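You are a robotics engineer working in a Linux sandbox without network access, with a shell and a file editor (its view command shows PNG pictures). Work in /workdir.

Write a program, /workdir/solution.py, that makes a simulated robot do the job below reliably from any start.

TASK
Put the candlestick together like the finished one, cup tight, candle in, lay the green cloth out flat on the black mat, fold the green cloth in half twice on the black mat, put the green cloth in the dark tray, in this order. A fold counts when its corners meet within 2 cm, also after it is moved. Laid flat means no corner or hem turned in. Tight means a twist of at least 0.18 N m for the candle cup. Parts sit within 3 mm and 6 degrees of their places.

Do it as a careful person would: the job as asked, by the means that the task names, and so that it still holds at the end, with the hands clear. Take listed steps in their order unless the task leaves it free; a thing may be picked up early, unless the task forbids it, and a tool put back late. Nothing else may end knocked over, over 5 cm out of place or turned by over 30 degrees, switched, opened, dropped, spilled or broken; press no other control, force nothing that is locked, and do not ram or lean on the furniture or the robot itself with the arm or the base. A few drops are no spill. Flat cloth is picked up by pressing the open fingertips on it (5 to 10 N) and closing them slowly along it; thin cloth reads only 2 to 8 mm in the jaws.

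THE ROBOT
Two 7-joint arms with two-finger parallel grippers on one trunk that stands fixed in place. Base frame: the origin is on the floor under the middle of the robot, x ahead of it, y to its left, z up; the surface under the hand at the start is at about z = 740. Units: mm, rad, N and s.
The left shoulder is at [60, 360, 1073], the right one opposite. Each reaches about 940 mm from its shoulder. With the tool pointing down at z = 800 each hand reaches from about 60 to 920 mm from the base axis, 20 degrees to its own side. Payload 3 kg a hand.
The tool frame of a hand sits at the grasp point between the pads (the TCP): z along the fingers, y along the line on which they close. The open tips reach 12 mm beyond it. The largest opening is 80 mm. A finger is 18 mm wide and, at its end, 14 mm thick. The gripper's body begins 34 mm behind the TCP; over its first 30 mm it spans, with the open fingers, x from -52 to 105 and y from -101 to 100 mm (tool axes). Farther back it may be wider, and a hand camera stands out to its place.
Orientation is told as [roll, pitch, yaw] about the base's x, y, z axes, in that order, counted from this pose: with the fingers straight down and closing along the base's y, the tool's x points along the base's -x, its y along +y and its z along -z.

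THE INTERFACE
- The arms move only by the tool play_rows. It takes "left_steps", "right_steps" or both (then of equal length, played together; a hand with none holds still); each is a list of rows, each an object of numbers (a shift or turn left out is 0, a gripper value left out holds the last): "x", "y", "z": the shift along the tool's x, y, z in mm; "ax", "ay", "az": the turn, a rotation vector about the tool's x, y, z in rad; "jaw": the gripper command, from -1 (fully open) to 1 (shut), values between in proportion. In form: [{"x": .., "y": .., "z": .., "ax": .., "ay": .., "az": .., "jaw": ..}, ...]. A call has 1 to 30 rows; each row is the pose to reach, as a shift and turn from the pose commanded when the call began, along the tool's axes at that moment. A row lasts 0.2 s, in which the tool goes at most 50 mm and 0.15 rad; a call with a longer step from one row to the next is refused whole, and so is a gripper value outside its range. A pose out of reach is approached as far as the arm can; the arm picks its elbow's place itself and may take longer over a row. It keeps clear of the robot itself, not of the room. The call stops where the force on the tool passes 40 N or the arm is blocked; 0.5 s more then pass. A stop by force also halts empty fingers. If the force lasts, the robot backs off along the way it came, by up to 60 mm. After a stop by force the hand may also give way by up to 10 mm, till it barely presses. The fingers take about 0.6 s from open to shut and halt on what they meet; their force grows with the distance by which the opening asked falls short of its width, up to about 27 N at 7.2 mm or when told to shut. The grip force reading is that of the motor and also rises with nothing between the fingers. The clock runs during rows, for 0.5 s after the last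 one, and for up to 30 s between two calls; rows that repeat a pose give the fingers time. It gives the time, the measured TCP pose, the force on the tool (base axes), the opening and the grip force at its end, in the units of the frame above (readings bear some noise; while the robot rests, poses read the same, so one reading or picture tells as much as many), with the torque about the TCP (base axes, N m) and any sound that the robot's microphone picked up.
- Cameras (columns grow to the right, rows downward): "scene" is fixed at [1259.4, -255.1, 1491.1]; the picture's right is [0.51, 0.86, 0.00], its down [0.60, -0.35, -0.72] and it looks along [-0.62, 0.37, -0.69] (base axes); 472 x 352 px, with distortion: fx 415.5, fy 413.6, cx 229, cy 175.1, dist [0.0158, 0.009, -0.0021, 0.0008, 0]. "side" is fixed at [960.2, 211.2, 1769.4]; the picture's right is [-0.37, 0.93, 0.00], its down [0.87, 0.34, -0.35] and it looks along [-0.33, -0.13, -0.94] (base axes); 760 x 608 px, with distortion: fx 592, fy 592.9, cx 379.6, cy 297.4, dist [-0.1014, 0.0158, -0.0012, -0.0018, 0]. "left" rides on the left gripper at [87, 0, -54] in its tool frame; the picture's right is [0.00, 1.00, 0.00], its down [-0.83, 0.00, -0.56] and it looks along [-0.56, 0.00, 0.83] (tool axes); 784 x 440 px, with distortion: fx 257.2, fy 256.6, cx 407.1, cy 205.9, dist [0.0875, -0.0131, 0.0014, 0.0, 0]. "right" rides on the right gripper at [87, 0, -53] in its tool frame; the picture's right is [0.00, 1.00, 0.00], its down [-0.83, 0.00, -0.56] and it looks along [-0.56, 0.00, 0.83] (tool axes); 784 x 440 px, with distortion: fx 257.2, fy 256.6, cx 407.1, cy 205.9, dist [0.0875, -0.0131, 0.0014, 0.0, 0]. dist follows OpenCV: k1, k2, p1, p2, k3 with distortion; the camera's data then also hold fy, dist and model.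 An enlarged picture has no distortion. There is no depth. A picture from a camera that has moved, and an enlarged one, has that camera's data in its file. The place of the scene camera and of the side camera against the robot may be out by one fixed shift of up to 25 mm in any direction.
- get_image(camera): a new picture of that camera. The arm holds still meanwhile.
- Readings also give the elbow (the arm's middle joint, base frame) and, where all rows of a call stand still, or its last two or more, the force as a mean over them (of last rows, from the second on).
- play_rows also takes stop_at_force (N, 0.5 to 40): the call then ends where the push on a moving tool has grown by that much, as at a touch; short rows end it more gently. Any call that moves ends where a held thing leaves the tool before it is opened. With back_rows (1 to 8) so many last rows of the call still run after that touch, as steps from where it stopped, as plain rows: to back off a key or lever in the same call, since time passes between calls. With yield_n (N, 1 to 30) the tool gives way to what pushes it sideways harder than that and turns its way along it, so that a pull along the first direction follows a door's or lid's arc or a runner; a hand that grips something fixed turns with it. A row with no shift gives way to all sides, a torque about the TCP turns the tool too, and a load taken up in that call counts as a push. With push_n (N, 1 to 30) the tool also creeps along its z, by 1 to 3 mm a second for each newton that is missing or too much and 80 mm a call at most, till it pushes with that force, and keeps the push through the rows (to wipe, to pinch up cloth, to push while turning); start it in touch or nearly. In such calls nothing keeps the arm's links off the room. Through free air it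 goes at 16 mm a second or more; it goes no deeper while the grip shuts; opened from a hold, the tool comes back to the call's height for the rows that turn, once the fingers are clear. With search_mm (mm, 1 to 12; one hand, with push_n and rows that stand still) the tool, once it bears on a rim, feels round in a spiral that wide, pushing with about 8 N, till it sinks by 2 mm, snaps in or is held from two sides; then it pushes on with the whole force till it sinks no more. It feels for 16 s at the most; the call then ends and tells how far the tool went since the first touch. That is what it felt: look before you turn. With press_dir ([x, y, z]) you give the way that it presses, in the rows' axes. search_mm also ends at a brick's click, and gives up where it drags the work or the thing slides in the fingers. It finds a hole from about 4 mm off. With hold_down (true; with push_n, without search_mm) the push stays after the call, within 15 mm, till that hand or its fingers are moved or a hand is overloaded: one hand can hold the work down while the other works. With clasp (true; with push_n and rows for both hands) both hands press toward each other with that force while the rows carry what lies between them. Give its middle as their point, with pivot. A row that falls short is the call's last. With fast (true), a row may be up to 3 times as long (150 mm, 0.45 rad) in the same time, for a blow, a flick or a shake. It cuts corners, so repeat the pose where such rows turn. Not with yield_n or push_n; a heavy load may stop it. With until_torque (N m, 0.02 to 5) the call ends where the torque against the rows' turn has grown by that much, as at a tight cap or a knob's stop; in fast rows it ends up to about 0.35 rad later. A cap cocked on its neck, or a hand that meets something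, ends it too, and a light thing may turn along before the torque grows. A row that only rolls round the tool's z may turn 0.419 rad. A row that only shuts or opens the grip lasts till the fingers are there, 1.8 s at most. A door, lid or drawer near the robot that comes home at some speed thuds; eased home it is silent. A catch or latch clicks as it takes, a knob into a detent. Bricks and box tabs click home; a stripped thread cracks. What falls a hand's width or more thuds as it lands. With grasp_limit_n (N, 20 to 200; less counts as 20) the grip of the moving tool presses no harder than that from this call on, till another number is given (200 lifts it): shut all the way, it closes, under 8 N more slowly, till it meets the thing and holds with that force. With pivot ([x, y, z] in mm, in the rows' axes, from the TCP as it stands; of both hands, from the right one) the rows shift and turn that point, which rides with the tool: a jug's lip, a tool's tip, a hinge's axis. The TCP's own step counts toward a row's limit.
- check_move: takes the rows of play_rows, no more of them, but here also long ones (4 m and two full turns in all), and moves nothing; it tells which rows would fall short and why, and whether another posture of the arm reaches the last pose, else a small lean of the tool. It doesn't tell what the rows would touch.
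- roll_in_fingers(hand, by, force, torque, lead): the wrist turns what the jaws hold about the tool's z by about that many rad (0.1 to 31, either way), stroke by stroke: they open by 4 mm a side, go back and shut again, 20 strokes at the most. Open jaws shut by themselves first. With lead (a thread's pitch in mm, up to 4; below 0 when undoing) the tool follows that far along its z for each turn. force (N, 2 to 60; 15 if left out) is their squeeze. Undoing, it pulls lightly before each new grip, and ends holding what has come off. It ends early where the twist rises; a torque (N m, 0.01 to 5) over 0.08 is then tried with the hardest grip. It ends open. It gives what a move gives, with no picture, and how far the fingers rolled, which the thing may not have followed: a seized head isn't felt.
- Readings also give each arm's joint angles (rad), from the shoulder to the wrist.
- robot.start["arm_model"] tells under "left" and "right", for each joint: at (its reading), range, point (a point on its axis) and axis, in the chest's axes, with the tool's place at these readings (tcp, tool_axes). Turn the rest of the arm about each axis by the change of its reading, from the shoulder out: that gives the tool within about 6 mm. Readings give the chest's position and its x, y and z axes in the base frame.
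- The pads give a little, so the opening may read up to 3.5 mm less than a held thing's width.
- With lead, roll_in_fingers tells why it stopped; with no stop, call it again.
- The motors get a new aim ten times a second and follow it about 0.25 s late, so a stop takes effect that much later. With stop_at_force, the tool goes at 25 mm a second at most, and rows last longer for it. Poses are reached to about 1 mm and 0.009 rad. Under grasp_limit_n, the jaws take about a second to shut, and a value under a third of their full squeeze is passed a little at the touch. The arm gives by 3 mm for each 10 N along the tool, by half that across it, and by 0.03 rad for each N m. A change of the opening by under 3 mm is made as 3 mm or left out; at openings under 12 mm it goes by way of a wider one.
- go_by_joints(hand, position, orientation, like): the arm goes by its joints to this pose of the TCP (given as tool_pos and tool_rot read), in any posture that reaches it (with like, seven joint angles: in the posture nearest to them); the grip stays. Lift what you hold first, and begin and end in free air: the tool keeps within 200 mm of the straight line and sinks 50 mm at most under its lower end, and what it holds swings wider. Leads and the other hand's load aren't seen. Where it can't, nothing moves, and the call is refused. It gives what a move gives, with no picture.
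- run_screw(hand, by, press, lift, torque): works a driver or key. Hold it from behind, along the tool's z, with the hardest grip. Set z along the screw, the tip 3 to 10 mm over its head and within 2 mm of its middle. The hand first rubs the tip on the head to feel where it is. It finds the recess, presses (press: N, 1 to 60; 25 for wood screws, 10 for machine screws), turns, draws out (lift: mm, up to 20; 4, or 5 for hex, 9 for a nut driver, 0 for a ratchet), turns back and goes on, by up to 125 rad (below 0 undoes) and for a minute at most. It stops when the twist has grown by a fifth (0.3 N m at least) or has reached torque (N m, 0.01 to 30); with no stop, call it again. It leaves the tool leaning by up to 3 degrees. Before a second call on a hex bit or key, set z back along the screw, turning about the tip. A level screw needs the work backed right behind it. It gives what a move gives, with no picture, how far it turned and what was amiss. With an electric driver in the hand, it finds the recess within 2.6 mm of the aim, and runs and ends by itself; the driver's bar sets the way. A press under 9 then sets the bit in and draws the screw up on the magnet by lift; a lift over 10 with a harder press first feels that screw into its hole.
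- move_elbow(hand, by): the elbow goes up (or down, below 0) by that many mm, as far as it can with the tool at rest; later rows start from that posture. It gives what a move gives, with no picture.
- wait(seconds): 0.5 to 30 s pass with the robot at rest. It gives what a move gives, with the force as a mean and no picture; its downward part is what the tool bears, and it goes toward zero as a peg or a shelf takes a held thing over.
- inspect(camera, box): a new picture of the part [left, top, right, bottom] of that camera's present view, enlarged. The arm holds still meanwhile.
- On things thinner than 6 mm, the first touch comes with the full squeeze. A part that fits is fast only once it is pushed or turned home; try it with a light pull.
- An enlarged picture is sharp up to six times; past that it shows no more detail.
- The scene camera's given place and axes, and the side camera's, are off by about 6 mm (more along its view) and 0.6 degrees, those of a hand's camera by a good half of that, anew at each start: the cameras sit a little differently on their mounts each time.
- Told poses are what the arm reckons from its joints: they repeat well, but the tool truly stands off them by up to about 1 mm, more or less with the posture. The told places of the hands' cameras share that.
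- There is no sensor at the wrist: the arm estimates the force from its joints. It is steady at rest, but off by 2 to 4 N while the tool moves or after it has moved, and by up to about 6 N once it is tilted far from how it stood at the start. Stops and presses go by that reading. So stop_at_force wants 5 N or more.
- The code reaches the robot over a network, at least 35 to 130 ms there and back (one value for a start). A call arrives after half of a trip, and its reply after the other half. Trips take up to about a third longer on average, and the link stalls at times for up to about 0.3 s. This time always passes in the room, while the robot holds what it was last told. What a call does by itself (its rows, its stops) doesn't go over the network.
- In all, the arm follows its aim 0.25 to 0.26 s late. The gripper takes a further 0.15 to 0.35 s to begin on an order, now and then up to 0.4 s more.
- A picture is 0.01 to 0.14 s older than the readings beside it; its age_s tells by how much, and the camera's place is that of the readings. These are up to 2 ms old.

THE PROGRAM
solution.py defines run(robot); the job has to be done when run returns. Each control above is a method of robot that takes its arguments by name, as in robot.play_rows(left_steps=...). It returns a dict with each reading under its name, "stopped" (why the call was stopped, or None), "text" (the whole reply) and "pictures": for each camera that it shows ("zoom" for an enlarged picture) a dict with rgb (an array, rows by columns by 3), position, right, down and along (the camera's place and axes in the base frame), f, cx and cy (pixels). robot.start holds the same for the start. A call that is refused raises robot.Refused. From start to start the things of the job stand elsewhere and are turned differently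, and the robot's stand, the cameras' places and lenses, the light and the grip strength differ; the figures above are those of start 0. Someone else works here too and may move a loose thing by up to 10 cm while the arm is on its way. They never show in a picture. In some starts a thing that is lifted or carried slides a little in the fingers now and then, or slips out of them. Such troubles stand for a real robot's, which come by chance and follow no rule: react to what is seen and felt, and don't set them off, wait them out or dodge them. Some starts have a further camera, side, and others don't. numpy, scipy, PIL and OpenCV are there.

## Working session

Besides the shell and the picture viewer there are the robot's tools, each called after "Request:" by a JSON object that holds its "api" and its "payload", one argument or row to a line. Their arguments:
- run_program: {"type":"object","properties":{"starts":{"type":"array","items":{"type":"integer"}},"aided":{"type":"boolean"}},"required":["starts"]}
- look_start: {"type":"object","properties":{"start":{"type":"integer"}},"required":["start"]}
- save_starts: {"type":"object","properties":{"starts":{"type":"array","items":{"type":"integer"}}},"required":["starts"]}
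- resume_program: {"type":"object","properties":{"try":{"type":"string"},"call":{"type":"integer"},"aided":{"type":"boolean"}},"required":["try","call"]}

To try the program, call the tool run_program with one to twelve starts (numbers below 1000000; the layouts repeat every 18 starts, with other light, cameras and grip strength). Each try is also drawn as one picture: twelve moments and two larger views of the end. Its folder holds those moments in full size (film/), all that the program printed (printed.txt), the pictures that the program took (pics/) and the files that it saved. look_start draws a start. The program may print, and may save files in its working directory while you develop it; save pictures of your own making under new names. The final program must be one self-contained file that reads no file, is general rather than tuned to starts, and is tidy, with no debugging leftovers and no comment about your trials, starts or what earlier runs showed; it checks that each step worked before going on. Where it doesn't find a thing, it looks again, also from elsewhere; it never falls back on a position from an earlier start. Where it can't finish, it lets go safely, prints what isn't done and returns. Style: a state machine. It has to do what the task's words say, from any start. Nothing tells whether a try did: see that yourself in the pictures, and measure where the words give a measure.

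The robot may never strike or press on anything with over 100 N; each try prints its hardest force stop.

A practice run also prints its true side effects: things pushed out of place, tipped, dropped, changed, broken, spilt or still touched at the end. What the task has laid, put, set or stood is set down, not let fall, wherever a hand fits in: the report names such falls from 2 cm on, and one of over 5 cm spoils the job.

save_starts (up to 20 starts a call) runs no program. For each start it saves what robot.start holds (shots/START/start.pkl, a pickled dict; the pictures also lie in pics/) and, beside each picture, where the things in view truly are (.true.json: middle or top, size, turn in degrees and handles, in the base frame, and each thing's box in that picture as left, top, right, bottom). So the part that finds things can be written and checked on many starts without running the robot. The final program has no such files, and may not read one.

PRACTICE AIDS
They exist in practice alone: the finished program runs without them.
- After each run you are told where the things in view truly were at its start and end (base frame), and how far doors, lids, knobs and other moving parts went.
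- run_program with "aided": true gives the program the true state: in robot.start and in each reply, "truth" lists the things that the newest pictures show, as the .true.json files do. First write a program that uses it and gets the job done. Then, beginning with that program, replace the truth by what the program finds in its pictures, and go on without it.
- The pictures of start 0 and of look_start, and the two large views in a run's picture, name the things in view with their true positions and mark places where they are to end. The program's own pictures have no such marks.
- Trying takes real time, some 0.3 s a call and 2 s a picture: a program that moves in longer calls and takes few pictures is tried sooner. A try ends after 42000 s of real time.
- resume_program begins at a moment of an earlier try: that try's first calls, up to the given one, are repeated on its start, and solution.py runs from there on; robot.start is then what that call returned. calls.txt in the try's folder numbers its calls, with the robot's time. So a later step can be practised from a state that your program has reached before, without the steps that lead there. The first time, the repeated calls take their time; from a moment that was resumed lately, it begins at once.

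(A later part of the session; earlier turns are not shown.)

```bash
cd /workdir; cat src/60_candlestick.py
```

```text
# ---------------------------------------------------------------------------------------------------------------
# The candlestick
# ---------------------------------------------------------------------------------------------------------------

@dataclass
class Grasp:
    pose: Pose
    opening: float
    width: float  # that the fingers should find
    righting: np.ndarray = dataclasses.field(default_factory=lambda: np.zeros(2))  # the lean it can take off a part
    merit: float = 0.0
    room: float = 0.0


class CandlestickWork:
    """Stands the foot clear of the mat and builds on it, all with the right hand."""

    SEAT = {BALL: 28.0, STEM: 54.0, COLLAR: 104.0, PAN: 120.0, CUP: 131.0, CANDLE: 146.0}  # over the table
    LOOK = 215.0  # the TCP's height over the table when it locates a part
    PALM = 31.0  # the rod may reach this far into the hand
    THREAD = 24.0  # the cup turns this far before it begins to get tight
    PRESS = 20.0  # on the cup: it lets the foot stand a twist of 0.3 N m before it turns along
    TWIST = 0.21

    def __init__(self, bench):
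        self.bench, self.arms = bench, bench.arms
        self.stances = {}  # of the foot and the loose parts
        self.stack = []  # what is on the foot
        self.held = None
        self.load = np.zeros((0, 3))  # the held part's rings, in the tool frame
        self.width = 0.0
        self.screwed = 0.0

    @property
    def hand(self):
        return self.arms.aim["right"]

    def holds(self):
        return abs(self.arms.width("right") - self.width) < 3.0

    def check_hold(self):
        if self.held and not self.holds():
            raise Setback("the " + self.held.name + " slipped out of the fingers")

    def move(self, *poses, **options):
        stopped = self.arms.move("right", *poses, **options)
        self.check_hold()
        if stopped:
            raise Setback("the right hand was stopped")

    # Where the parts are -----------------------------------------------------------------------------------------

    def shape(self, part):
        """The foot's outline takes in the brass that is on it."""
        steps = list(part.profile)
        for upper in [upper for upper in self.stack if part is FOOT and upper.colour is brass]:
            raised = [(self.SEAT[upper] + height, radius) for height, radius in upper.profile]
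            steps += [step for step in raised if step[0] >= steps[-1][0] and step != steps[-1]]
        return dataclasses.replace(part, profile=tuple(steps))

    def note(self, part, place, lean=(0.0, 0.0)):
        """Keep a part's stance, and the room that it takes up."""
        stance = self.stances[part] = Stance(self.shape(part), self.bench.spot(place), lean)
        if stance.tilt:
            top = stance.points[..., 2].max() - self.bench.table_z
            heights = np.linspace(0.2, 0.8, math.ceil(part.height / 15.0)) * part.height
            self.bench.standing[part.name] = [(stance.on_axis(height)[:2], part.radius + 2.0, top) for height in heights]
            return
        profile = stance.part.profile
        cylinders = [(max(low[1], high[1]), high[0]) for low, high in zip(profile, profile[1:])]
        if part is FOOT:
            cylinders += [(ROD_RADIUS, ROD_TOP)] + [(CANDLE.radius, self.SEAT[CANDLE] + WICK_TOP)] * (CANDLE in self.stack)
        if part is CANDLE:
            cylinders.append((2.0, WICK_TOP))
        self.bench.standing[part.name] = [(stance.place, radius, top) for radius, top in cylinders
                                          if not any(wider >= radius and taller > top for wider, taller in cylinders)]

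    def forget(self, part):
        self.stances.pop(part, None)
        self.bench.standing.pop(part.name, None)

    def find(self):
        """Look for the foot and the loose parts, also from other places if need be."""
        wanted = {self.shape(part): part for part in PARTS if part not in self.stack}
        for shift in ((0.0, 0.0), (0.0, 130.0), (-30.0, -60.0)):
            found = find_parts(self.bench.look_beside_mat(shift), list(wanted), self.bench.table_z)
            for shape, stance in found.items():
                self.note(wanted[shape], stance.place, stance.lean)
            if len(found) == len(wanted):
                return
        raise Setback("not to be seen: " + ", ".join(shape.name for shape in wanted if shape not in found))

    def sight(self, part, reach, any_way_up=False):
        """Locate a part in an enlarged picture from where the hand is.  Tells how far off it was."""
        stance = self.stances[part]
        view = self.arms.zoom("right", stance.points.reshape(-1, 1, 3) + (reach + 5.0) * SQUARE)
        fit, seen = (locate_any_way_up([view], stance.part, stance.spot, reach) if any_way_up
                     else locate([view], stance, reach))
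        if fit < 0.45:
            raise Setback("the " + part.name + " is not where it was")
        self.note(part, seen.place, seen.lean)
        return norm(seen.place - stance.place)

    def sight_from_above(self, part, pose):
        for _ in range(3):
            before = self.stances[part].place
            self.travel(pose)
            if self.sight(part, 14.0, True) < 5.0:
                return
            pose = pose.moved(at(self.stances[part].place - before, 0.0))
        raise Setback("the " + part.name + " does not stay in its place")

    def true_up_camera(self):
        """Seen from opposite sides the foot must be in one place: that tells the camera's error at this range."""
        views = []
        here = Pose(self.stances[FOOT].spot + self.LOOK * UP, self.hand.yaw)
        turned = [here.turned(turn) for turn in (-math.pi, math.pi, -2.5, 2.5)]
        for pose in (here, max(turned, key=lambda pose: yaw_allowed("right", pose))):
            self.sight_from_above(FOOT, pose)
            views.append((self.stances[FOOT].place, self.arms.pose("right").axes))
        (first, first_axes), (second, second_axes) = views
        error = np.linalg.solve((first_axes - second_axes)[:2, :2], first - second)
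        if norm(error) < 3.0:
            shift = at(second_axes[:2, :2] @ error, 0.0)
            self.arms.camera_error["right"][:3] -= self.arms.lens("right").told_axes.T @ shift
            self.note(FOOT, second - shift[:2])

    # Choosing a grasp --------------------------------------------------------------------------------------------

    def leaning_poses(self, point, ahead, tilts, opening):
        """Poses that lean one way and close level on a point, raised a little if the table demands it."""
        ground = self.bench.spot(point)[2]
        highest = max(point[2], ground + 10.0) + 7.5
        low = heading("right", point) + YAW_RANGE["right"][0]
        for flip, tilt in itertools.product((0.0, math.pi), tilts):
            pose = Pose(point, low + (ahead + flip - low) % (2 * math.pi), tilt * way(ahead))
            pose = pose.at_height(max(point[2], self.bench.resting(pose, opening, ground, 1.2).point[2]))
            if pose.point[2] < highest and yaw_allowed("right", pose) and reach_left("right", pose) >= 0.0:
                yield pose

    def standing_grasps(self, stance):
        """From straight above if the arm reaches that far, else leaning outward as little as may be."""
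        part, out = stance.part, heading("right", stance.place)
        point = stance.on_axis(part.grip)
        poses = [Pose(point, out + turn) for turn in np.arange(*YAW_RANGE["right"], 0.17)]
        if reach_left("right", poses[0]) < 6.0:
            poses = [pose.moved(at(-4.0 * pose.lean, 0.0)) for turn in (0.0, -0.2, 0.2, -0.45, 0.45)
                     for pose in self.leaning_poses(point, out + turn, np.arange(0.1, 0.82, 0.05), 40.0)]
        return [Grasp(pose, part.width + spare, part.width, merit=0.2 * spare + 6.0 * min(pose.axes[2, 0], 0.0)
                      - (0.5 * norm(pose.lean) or 0.8 * abs(pose.yaw - self.hand.yaw)))
                for pose in poses for spare in (20.0, 12.0)]

    def fallen_grasps(self, stance):
        """Best across the axis and leaning toward the bottom, for then the hand can right the part by leaning back."""
        part, bottom = stance.part, angle_of(stance.lean)
        height, width = part.waist
        if stance.tilt > 3.0:
            ways = [(angle, height, width, 0.0, True) for angle in np.arange(0.0, 6.2, 0.39)]
        else:
            ways = [(bottom + back + skew, height, width, skew, not skew and (part.reversible or not back))
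                    for back in (0.0, math.pi) for skew in (0.0, -0.4, 0.4, -0.75, 0.75)]
            ways += [(bottom + side, part.height / 2, part.height, 0.2, False)
                     for side in (-ON_SIDE, ON_SIDE) if part.height < 60.0]
        grasps = []
        for ahead, height, width, skew, rights in ways:
            opening = min(width + 16.0 + 0.6 * part.height * abs(skew), 80.0)
            tilts = (0.0, 0.2, 0.4, 0.6, 0.8) + (0.44, 0.47, 0.5, 0.53, 0.56, 0.7, 0.85) * rights
            for pose in self.leaning_poses(stance.on_axis(height), ahead, tilts, opening):
                turn = self.righting(stance, pose, way(ahead), opening) if rights else 0.0
                merit = 9.0 * turn - 6.0 * abs(skew) - max(norm(pose.lean), turn - norm(pose.lean))
                grasps.append(Grasp(pose, opening, width, turn * way(ahead), merit))
        return grasps

    def righting(self, stance, pose, ahead, opening):
        """How much of a quarter turn the hand can give a part and still set it down; nought if too little."""
        load = (stance.points - pose.point) @ pose.axes
        for turn in np.arange(min(stance.tilt, ON_SIDE), ON_SIDE - stance.part.slack - 0.01, -0.04):
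            after = Pose(np.zeros(3), pose.yaw, pose.lean - turn * ahead)
            if self.bench.resting(after, opening, after.place(load)[..., 2].min(), 1.0).point[2] <= 0.0:
                return turn
        return 0.0

    def grasps(self, stance, ignore=()):
        """The grasps of a part, best first: with room all round."""
        grasps = self.fallen_grasps(stance) if stance.tilt else self.standing_grasps(stance)
        for grasp in grasps:
            grasp.room = self.bench.room_for("right", grasp.pose, grasp.opening, (stance.part.name, *ignore))
            grasp.merit += (min(grasp.room, 14.0) - 30.0 * (grasp.room < 4.0)
                            + 0.3 * min(reach_left("right", grasp.pose), 10.0))
        if not grasps:
            raise Setback("the " + stance.part.name + " is out of reach")
        return sorted(grasps, key=lambda grasp: -grasp.merit)

    # Moving the parts --------------------------------------------------------------------------------------------

    def travel(self, goal, opening=None):
        """Up, across and down to a pose, no higher than is needed to keep the hand and its load clear of things."""
        bench, start = self.bench, self.hand
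        width = max(self.arms.width("right"), opening or 0.0)
        load = self.load.reshape(-1, 3)[::2]
        count = math.ceil(max(norm((goal.point - start.point)[:2]) / 25.0, start.angle_to(goal) / 0.25)) + 1
        level = max(start.point[2], goal.point[2])
        for z in [*np.arange(level, bench.table_z + bench.CRUISE, 25.0), max(level, bench.table_z + bench.CRUISE)]:
            across = [start.blend(goal, share).at_height(z) for share in np.linspace(0.0, 1.0, count + 1)]
            swept = (np.r_[hand_points(pose, width), forearm_points("right", pose), pose.place(load)] for pose in across)
            if all(bench.room(points) >= 12.0 and points[:, 2].min() > bench.table_z + 10.0 for points in swept):
                break
        step = 32.0 if self.held else 40.0
        path = [drawn_in("right", pose.at_height(z), 0.0) for pose in (start, goal)] + [goal]
        if abs(goal.yaw - start.yaw) > 0.6 and norm(path[1].point - path[0].point) < 8.0:
            self.move(path.pop(0), step=step, width=opening)
            self.arms.roll("right", goal.yaw - self.hand.yaw)
        moves = [pose for before, pose in zip([self.hand] + path, path)
                 if norm(pose.point - before.point) + pose.angle_to(before) > 1e-3]
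        if moves:
            self.move(*moves, step=step, width=opening)

    def choose_grasp(self, part):
        for grasp in self.grasps(self.stances[part])[:12]:
            above = grasp.pose.moved(UP * 60.0)
            if grasp.room >= 2.0 and (not self.stances[part].tilt or self.arms.can_follow({"right": [above, grasp.pose]})):
                return grasp
        raise Setback("there is no room to grasp the " + part.name)

    def look_pose(self, part, grasp):
        """From where the camera sees a part well, on the way to a grasp."""
        pose, table_z = grasp.pose, self.bench.table_z
        upright = Pose(at(pose.point, table_z + self.LOOK), pose.yaw)
        if reach_left("right", upright) > 6.0:
            return upright
        return pose.at_height(table_z + self.bench.CRUISE).moved(at(-250.0 * pose.lean, 0.0))

    def pick(self, part):
        """Look at the part from above and once more from close by, then take it."""
        arms = self.arms
        before, grasp = self.stances[part], self.choose_grasp(part)
        arms.jaws(grasp.opening, "right")
        self.sight_from_above(part, self.look_pose(part, grasp))
        stance = self.stances[part]
        if stance.tilt or before.tilt or norm(stance.place - before.place) > 3.0:
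            grasp = self.choose_grasp(part)
        else:
            grasp.pose = grasp.pose.moved(stance.spot - before.spot)
        top = stance.points[..., 2].max() if stance.tilt else stance.spot[2] + {FOOT: ROD_TOP, CANDLE: WICK_TOP}.get(part, part.height)
        self.travel(grasp.pose.at_height(self.hand.point[2]), grasp.opening)
        self.move(grasp.pose.at_height(top + TIP + 12.0))
        if self.sight(part, 8.0) > 4.5:
            raise Setback("the " + part.name + " was moved")
        arms.move("right", grasp.pose, step=5.0, stop_at_force=9.0)
        if self.hand.point[2] > grasp.pose.point[2] + 2.5:
            raise Setback("the fingers came down on something")
        if not grasp.pose.lean.any() and not stance.tilt:
            arms.centre("right", np.zeros(3), stance.place)
        arms.jaws(0.0, "right", grasp_limit_n=200.0)
        self.width = arms.width("right")
        if not -4.0 < self.width - grasp.width < (18.0 if stance.tilt else 4.0):
            self.let_go(grasp.opening)
            raise Setback("the fingers missed the " + part.name)
        pose = arms.pose("right")
        gripped = stance.on_axis(part.waist[0] if stance.tilt else part.grip)
        self.held, self.load = part, (stance.points - pose.point) @ pose.axes
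        self.load[..., 1] -= pose.axes[:, 1] @ (gripped - pose.point)
        self.forget(part)
        self.move(self.hand.moved(UP * 12.0), step=12.0)
        return grasp

    def over(self, place, height, pose=None):
        """The pose, turned like a given one or the present one, that has the held part at a height over a place."""
        low, high = heading("right", place) + np.array(YAW_RANGE["right"])
        pose = pose or self.hand.swung(np.clip(self.hand.yaw, low - 0.05, high + 0.05) - self.hand.yaw)
        points = self.load @ pose.axes.T
        return pose.to(self.bench.spot(place) + height * UP - at(points.mean((0, 1)), points[..., 2].min()))

    def let_go(self, opening):
        self.arms.jaws(opening, "right")
        self.held, self.load = None, np.zeros((0, 3))
        self.arms.move("right", self.hand.moved(UP * 30.0), step=15.0)
        self.move(self.hand.at_height(max(self.hand.point[2] + 20.0, self.bench.table_z + self.LOOK)))

    def lean_of_load(self, pose):
        """The held part's lean, were the hand in this pose."""
        bottom = unit(pose.axes @ (self.load[0] - self.load[-1]).mean(0))
        bottom *= -1.0 if self.held.reversible and bottom[2] > 0.7 else 1.0
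        tilt = math.acos(np.clip(-bottom[2], -1.0, 1.0))
        nearest = min((0.0, *self.held.falls), key=lambda rest: abs(rest - tilt) - 0.2 * (rest == 0.0))
        return nearest * way(angle_of(bottom))

    def ways_down(self, turned, fallen, suits, wish, enough):
        """Places for the held part and poses of the hand that fit there, best first."""
        bench, part = self.bench, self.held
        radius = max(part.radius, part.height / 2) + 15.0 if fallen else part.radius
        swings = [turned.swung(angle) for angle in sorted(np.arange(-4.8, 4.9, 0.4), key=abs)] if fallen else [None]
        tried = np.zeros((0, 2))
        for place in bench.free_places(radius, wish, enough):
            near = 480.0 < norm(place - SHOULDER["right"][:2]) < 775.0
            if not near or np.any(np.linalg.norm(tried - place, axis=1) < 18.0) or not suits(place):
                continue
            tried = np.r_[tried, [place]]
            for pose in (self.over(place, 0.0, swing) for swing in swings):
                outward = pose.lean @ way(heading("right", place)) >= 0.5 * norm(pose.lean) - 0.3
                if (outward and (yaw_allowed("right", pose) or not fallen) and reach_left("right", pose) >= 5.0
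                        and bench.room_for("right", pose, min(self.width + 18.0, 80.0)) >= 10.0):
                    yield place, pose

    def set_down(self, righting=(0.0, 0.0), suits=lambda place: True, wish=None, enough=45.0):
        """Put the held part down where it can be grasped well, having turned it toward upright as told."""
        part, arms = self.held, self.arms
        shoulder = SHOULDER["right"][:2]
        turned = Pose(self.hand.point, self.hand.yaw, self.hand.lean - righting)
        fallen = bool(norm(righting) or self.lean_of_load(turned).any())
        if wish is None:
            wish = shoulder + (640.0 if fallen else 700.0) * unit(self.hand.point[:2] - shoulder)

        def will_do(place, pose):
            stance = Stance(part, self.bench.spot(place), self.lean_of_load(pose))
            grasp = self.grasps(stance)[0]
            return (grasp.room >= 10.0 and (not stance.tilt or grasp.righting.any())
                    and (not fallen or arms.can_follow({"right": [pose.moved(UP * 60.0), pose]})))

        options = list(itertools.islice(self.ways_down(turned, fallen, suits, wish, enough), 60))
        if not options:
            raise Setback("there is no free place for the " + part.name)
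        place, pose = next((option for option in options if will_do(*option)), options[0])
        self.travel(self.over(place, 14.0, pose))
        arms.move("right", self.over(place, 4.0), step=5.0, stop_at_force=9.0)
        arms.move("right", self.over(place, -1.5), step=1.5, stop_at_force=6.0)
        self.note(part, arms.pose("right").place(self.load).mean((0, 1)), self.lean_of_load(self.hand))
        self.let_go(min(self.width + 18.0, 80.0))
        if fallen:
            self.find()

    def clear_way(self, part):
        """Move aside a part that leaves no room to grasp this one."""
        stance = self.stances[part]
        if self.grasps(stance)[0].room >= 4.0:
            return
        for other in [other for other in self.stances if other not in (part, FOOT)]:
            grasp = self.grasps(stance, (other.name,))[0]
            if grasp.room >= 4.0:
                taken = KDTree(hand_points(grasp.pose, grasp.opening)[:, :2])
                self.set_down(self.pick(other).righting, lambda place: taken.query(place)[0] > other.radius + 30.0)
                return

    def take(self, part):
        """Get a part upright into the upright hand, fetching it nearer and righting it first if need be."""
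        for _ in range(6):
            self.clear_way(part)
            grasp = self.pick(part)
            if not grasp.pose.lean.any() and not self.lean_of_load(self.hand).any():
                return
            self.set_down(grasp.righting)
        raise Setback("the " + part.name + " could not be taken upright")

    def put_back(self):
        """After a setback: what the hand still holds is put on the table."""
        if self.held and self.holds():
            self.bench.rise("right")
            self.set_down()
        self.held, self.load = None, np.zeros((0, 3))
        self.arms.jaws(min(self.arms.width("right") + 16.0, 80.0), "right")
        self.bench.rise("right")

    # Building ----------------------------------------------------------------------------------------------------

    def stand_foot(self):
        """Carry the foot to where the finished candlestick is not in the way of the work on the mat."""
        bench = self.bench

        def suits(place):
            return (bench.mat.outside(place) > 230.0 and place[1] < bench.mat.centre[1]
                    and all(bench.room_for("right", Pose(at(place, bench.table_z + 140.0), yaw), 50.0, (FOOT.name,)) >= 15.0
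                            for yaw in np.arange(0.0, 6.2, 0.7)))

        self.take(FOOT)
        self.set_down(suits=suits, wish=bench.mat.centre + [-150.0, -480.0], enough=20.0)
        self.true_up_camera()

    def bottom(self):
        """How high the held part's bottom is over the foot's."""
        return self.arms.pose("right").place(self.load[0].mean(0))[2] - self.stances[FOOT].spot[2]

    def lower(self, entry, end, deep):
        """Lower the held part onto the rod or into the cup, feeling for the way in where it stays on the rim."""
        arms = self.arms
        self.sight_from_above(FOOT, self.over(self.stances[FOOT].place, max(self.LOOK - self.held.grip, entry + 20.0)))
        place = self.stances[FOOT].place
        self.move(self.over(place, entry + 10.0), step=30.0)
        arms.centre("right", self.load[0].mean(0), place)
        if self.sight(FOOT, 6.0) > 3.5:
            raise Setback("the foot was moved")
        self.note(FOOT, place)
        for feeling in ({}, {}, {"search_mm": 5.0}, {"search_mm": 5.0}):
            arms.move("right", self.hand.moved(UP * (end - self.bottom())), step=4.0, stop_at_force=7.0)
            self.check_hold()
            if self.bottom() < deep:
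                return
            arms.play({"right": [self.hand] * 2}, push_n=7.0, **feeling)
        raise Setback("the " + self.held.name + " did not go in")

    def finish(self, part):
        self.stack.append(part)
        self.note(FOOT, self.stances[FOOT].place)
        self.let_go(min(part.width + 18.0, 80.0))

    def thread(self, part):
        """Slide a part down the rod as far as the hand can follow it."""
        self.take(part)
        end = max(self.SEAT[part] - 2.0, ROD_TOP - self.PALM - part.grip)
        self.lower(ROD_TOP, end, min(end + 12.0, ROD_TOP - 11.0))
        self.finish(part)

    def yaw_range(self):
        return heading("right", self.stances[FOOT].place) + np.array(YAW_RANGE["right"])

    def set_on_cup(self):
        """Set the cup on the rod's thread and give it a first turn."""
        self.take(CUP)
        self.travel(Pose(self.stances[FOOT].spot + self.LOOK * UP, self.yaw_range()[1]))
        self.lower(ROD_TOP, self.SEAT[CUP] - 2.0, ROD_TOP - 3.5)
        self.screwed = 0.0
        self.turn_cup(2 * math.pi, self.PRESS)
        self.finish(CUP)

    def grip_cup(self):
        """Take the cup anew, with the wrist wound back."""
        arms, high = self.arms, self.yaw_range()[1]
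        arms.jaws(CUP.width + 20.0, "right")
        self.sight_from_above(FOOT, Pose(self.stances[FOOT].spot + self.LOOK * UP, high))
        self.move(Pose(self.stances[FOOT].spot + (self.SEAT[CUP] + CUP.grip + 2.0) * UP, high), step=15.0)
        arms.centre("right", np.zeros(3), self.stances[FOOT].place)
        arms.jaws(0.0, "right")
        if abs(arms.width("right") - CUP.width) > 4.0:
            raise Setback("the fingers missed the cup")

    def turn_cup(self, angle, press):
        """Turn the cup under pressure, no farther than the wrist goes."""
        arms, before = self.arms, self.hand.yaw
        if arms.force("right")[2] < press - 6.0:
            arms.play({"right": [self.hand] * 4}, push_n=press)
        arms.roll("right", max(-angle, self.yaw_range()[0] - before), 0.3, push_n=press)
        self.screwed += before - self.hand.yaw

    def twist_cup(self):
        """Turn the cup on in small steps under pressure.  Tells whether the twist shows it to be tight."""
        lowest = self.stances[FOOT].spot[2] + self.SEAT[CUP] + CUP.grip - 8.0
        twists = []
        while self.hand.yaw > self.yaw_range()[0] + 0.2 and self.hand.point[2] > lowest:
            self.turn_cup(0.2, self.PRESS)
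            twists.append(self.arms.twist("right"))
            if len(twists) >= 5 and np.mean(twists[-5:]) > self.TWIST:
                return True
        return len(twists) >= 3 and np.mean(twists[-3:]) > self.TWIST

    def tighten_cup(self):
        for _ in range(12):
            self.grip_cup()
            if self.screwed < self.THREAD - 0.5:
                self.turn_cup(self.THREAD - self.screwed, 6.0)
                tight = False
            else:
                tight = self.twist_cup()
            self.let_go(CUP.width + 20.0)
            if tight:
                return
        raise Setback("the cup does not get tight")

    def put_in_candle(self):
        self.take(CANDLE)
        self.lower(self.SEAT[CUP] + CUP.height, self.SEAT[CANDLE] - 2.0, self.SEAT[CANDLE] + 10.0)
        self.arms.play({"right": [self.hand] * 6}, push_n=15.0)
        self.finish(CANDLE)

    def candle_is_in(self):
        """Whether the candle is seen standing on the foot's axis, as deep as the cup lets it."""
        self.sight_from_above(FOOT, Pose(self.stances[FOOT].spot + self.bench.CRUISE * UP, self.hand.yaw))
        hidden = self.SEAT[CUP] + CUP.height - self.SEAT[CANDLE]
        showing = dataclasses.replace(CANDLE, profile=tuple((max(height - hidden, 0.0), radius)
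                                                            for height, radius in CANDLE.profile))
        seated = Stance(showing, self.stances[FOOT].spot + (self.SEAT[CANDLE] + hidden) * UP)
        fit, seen = locate([self.arms.zoom("right", seated.points.reshape(-1, 1, 3) + 12.0 * SQUARE)], seated, 8.0)
        return fit > 0.4 and norm(seen.place - seated.place) < 4.5
```

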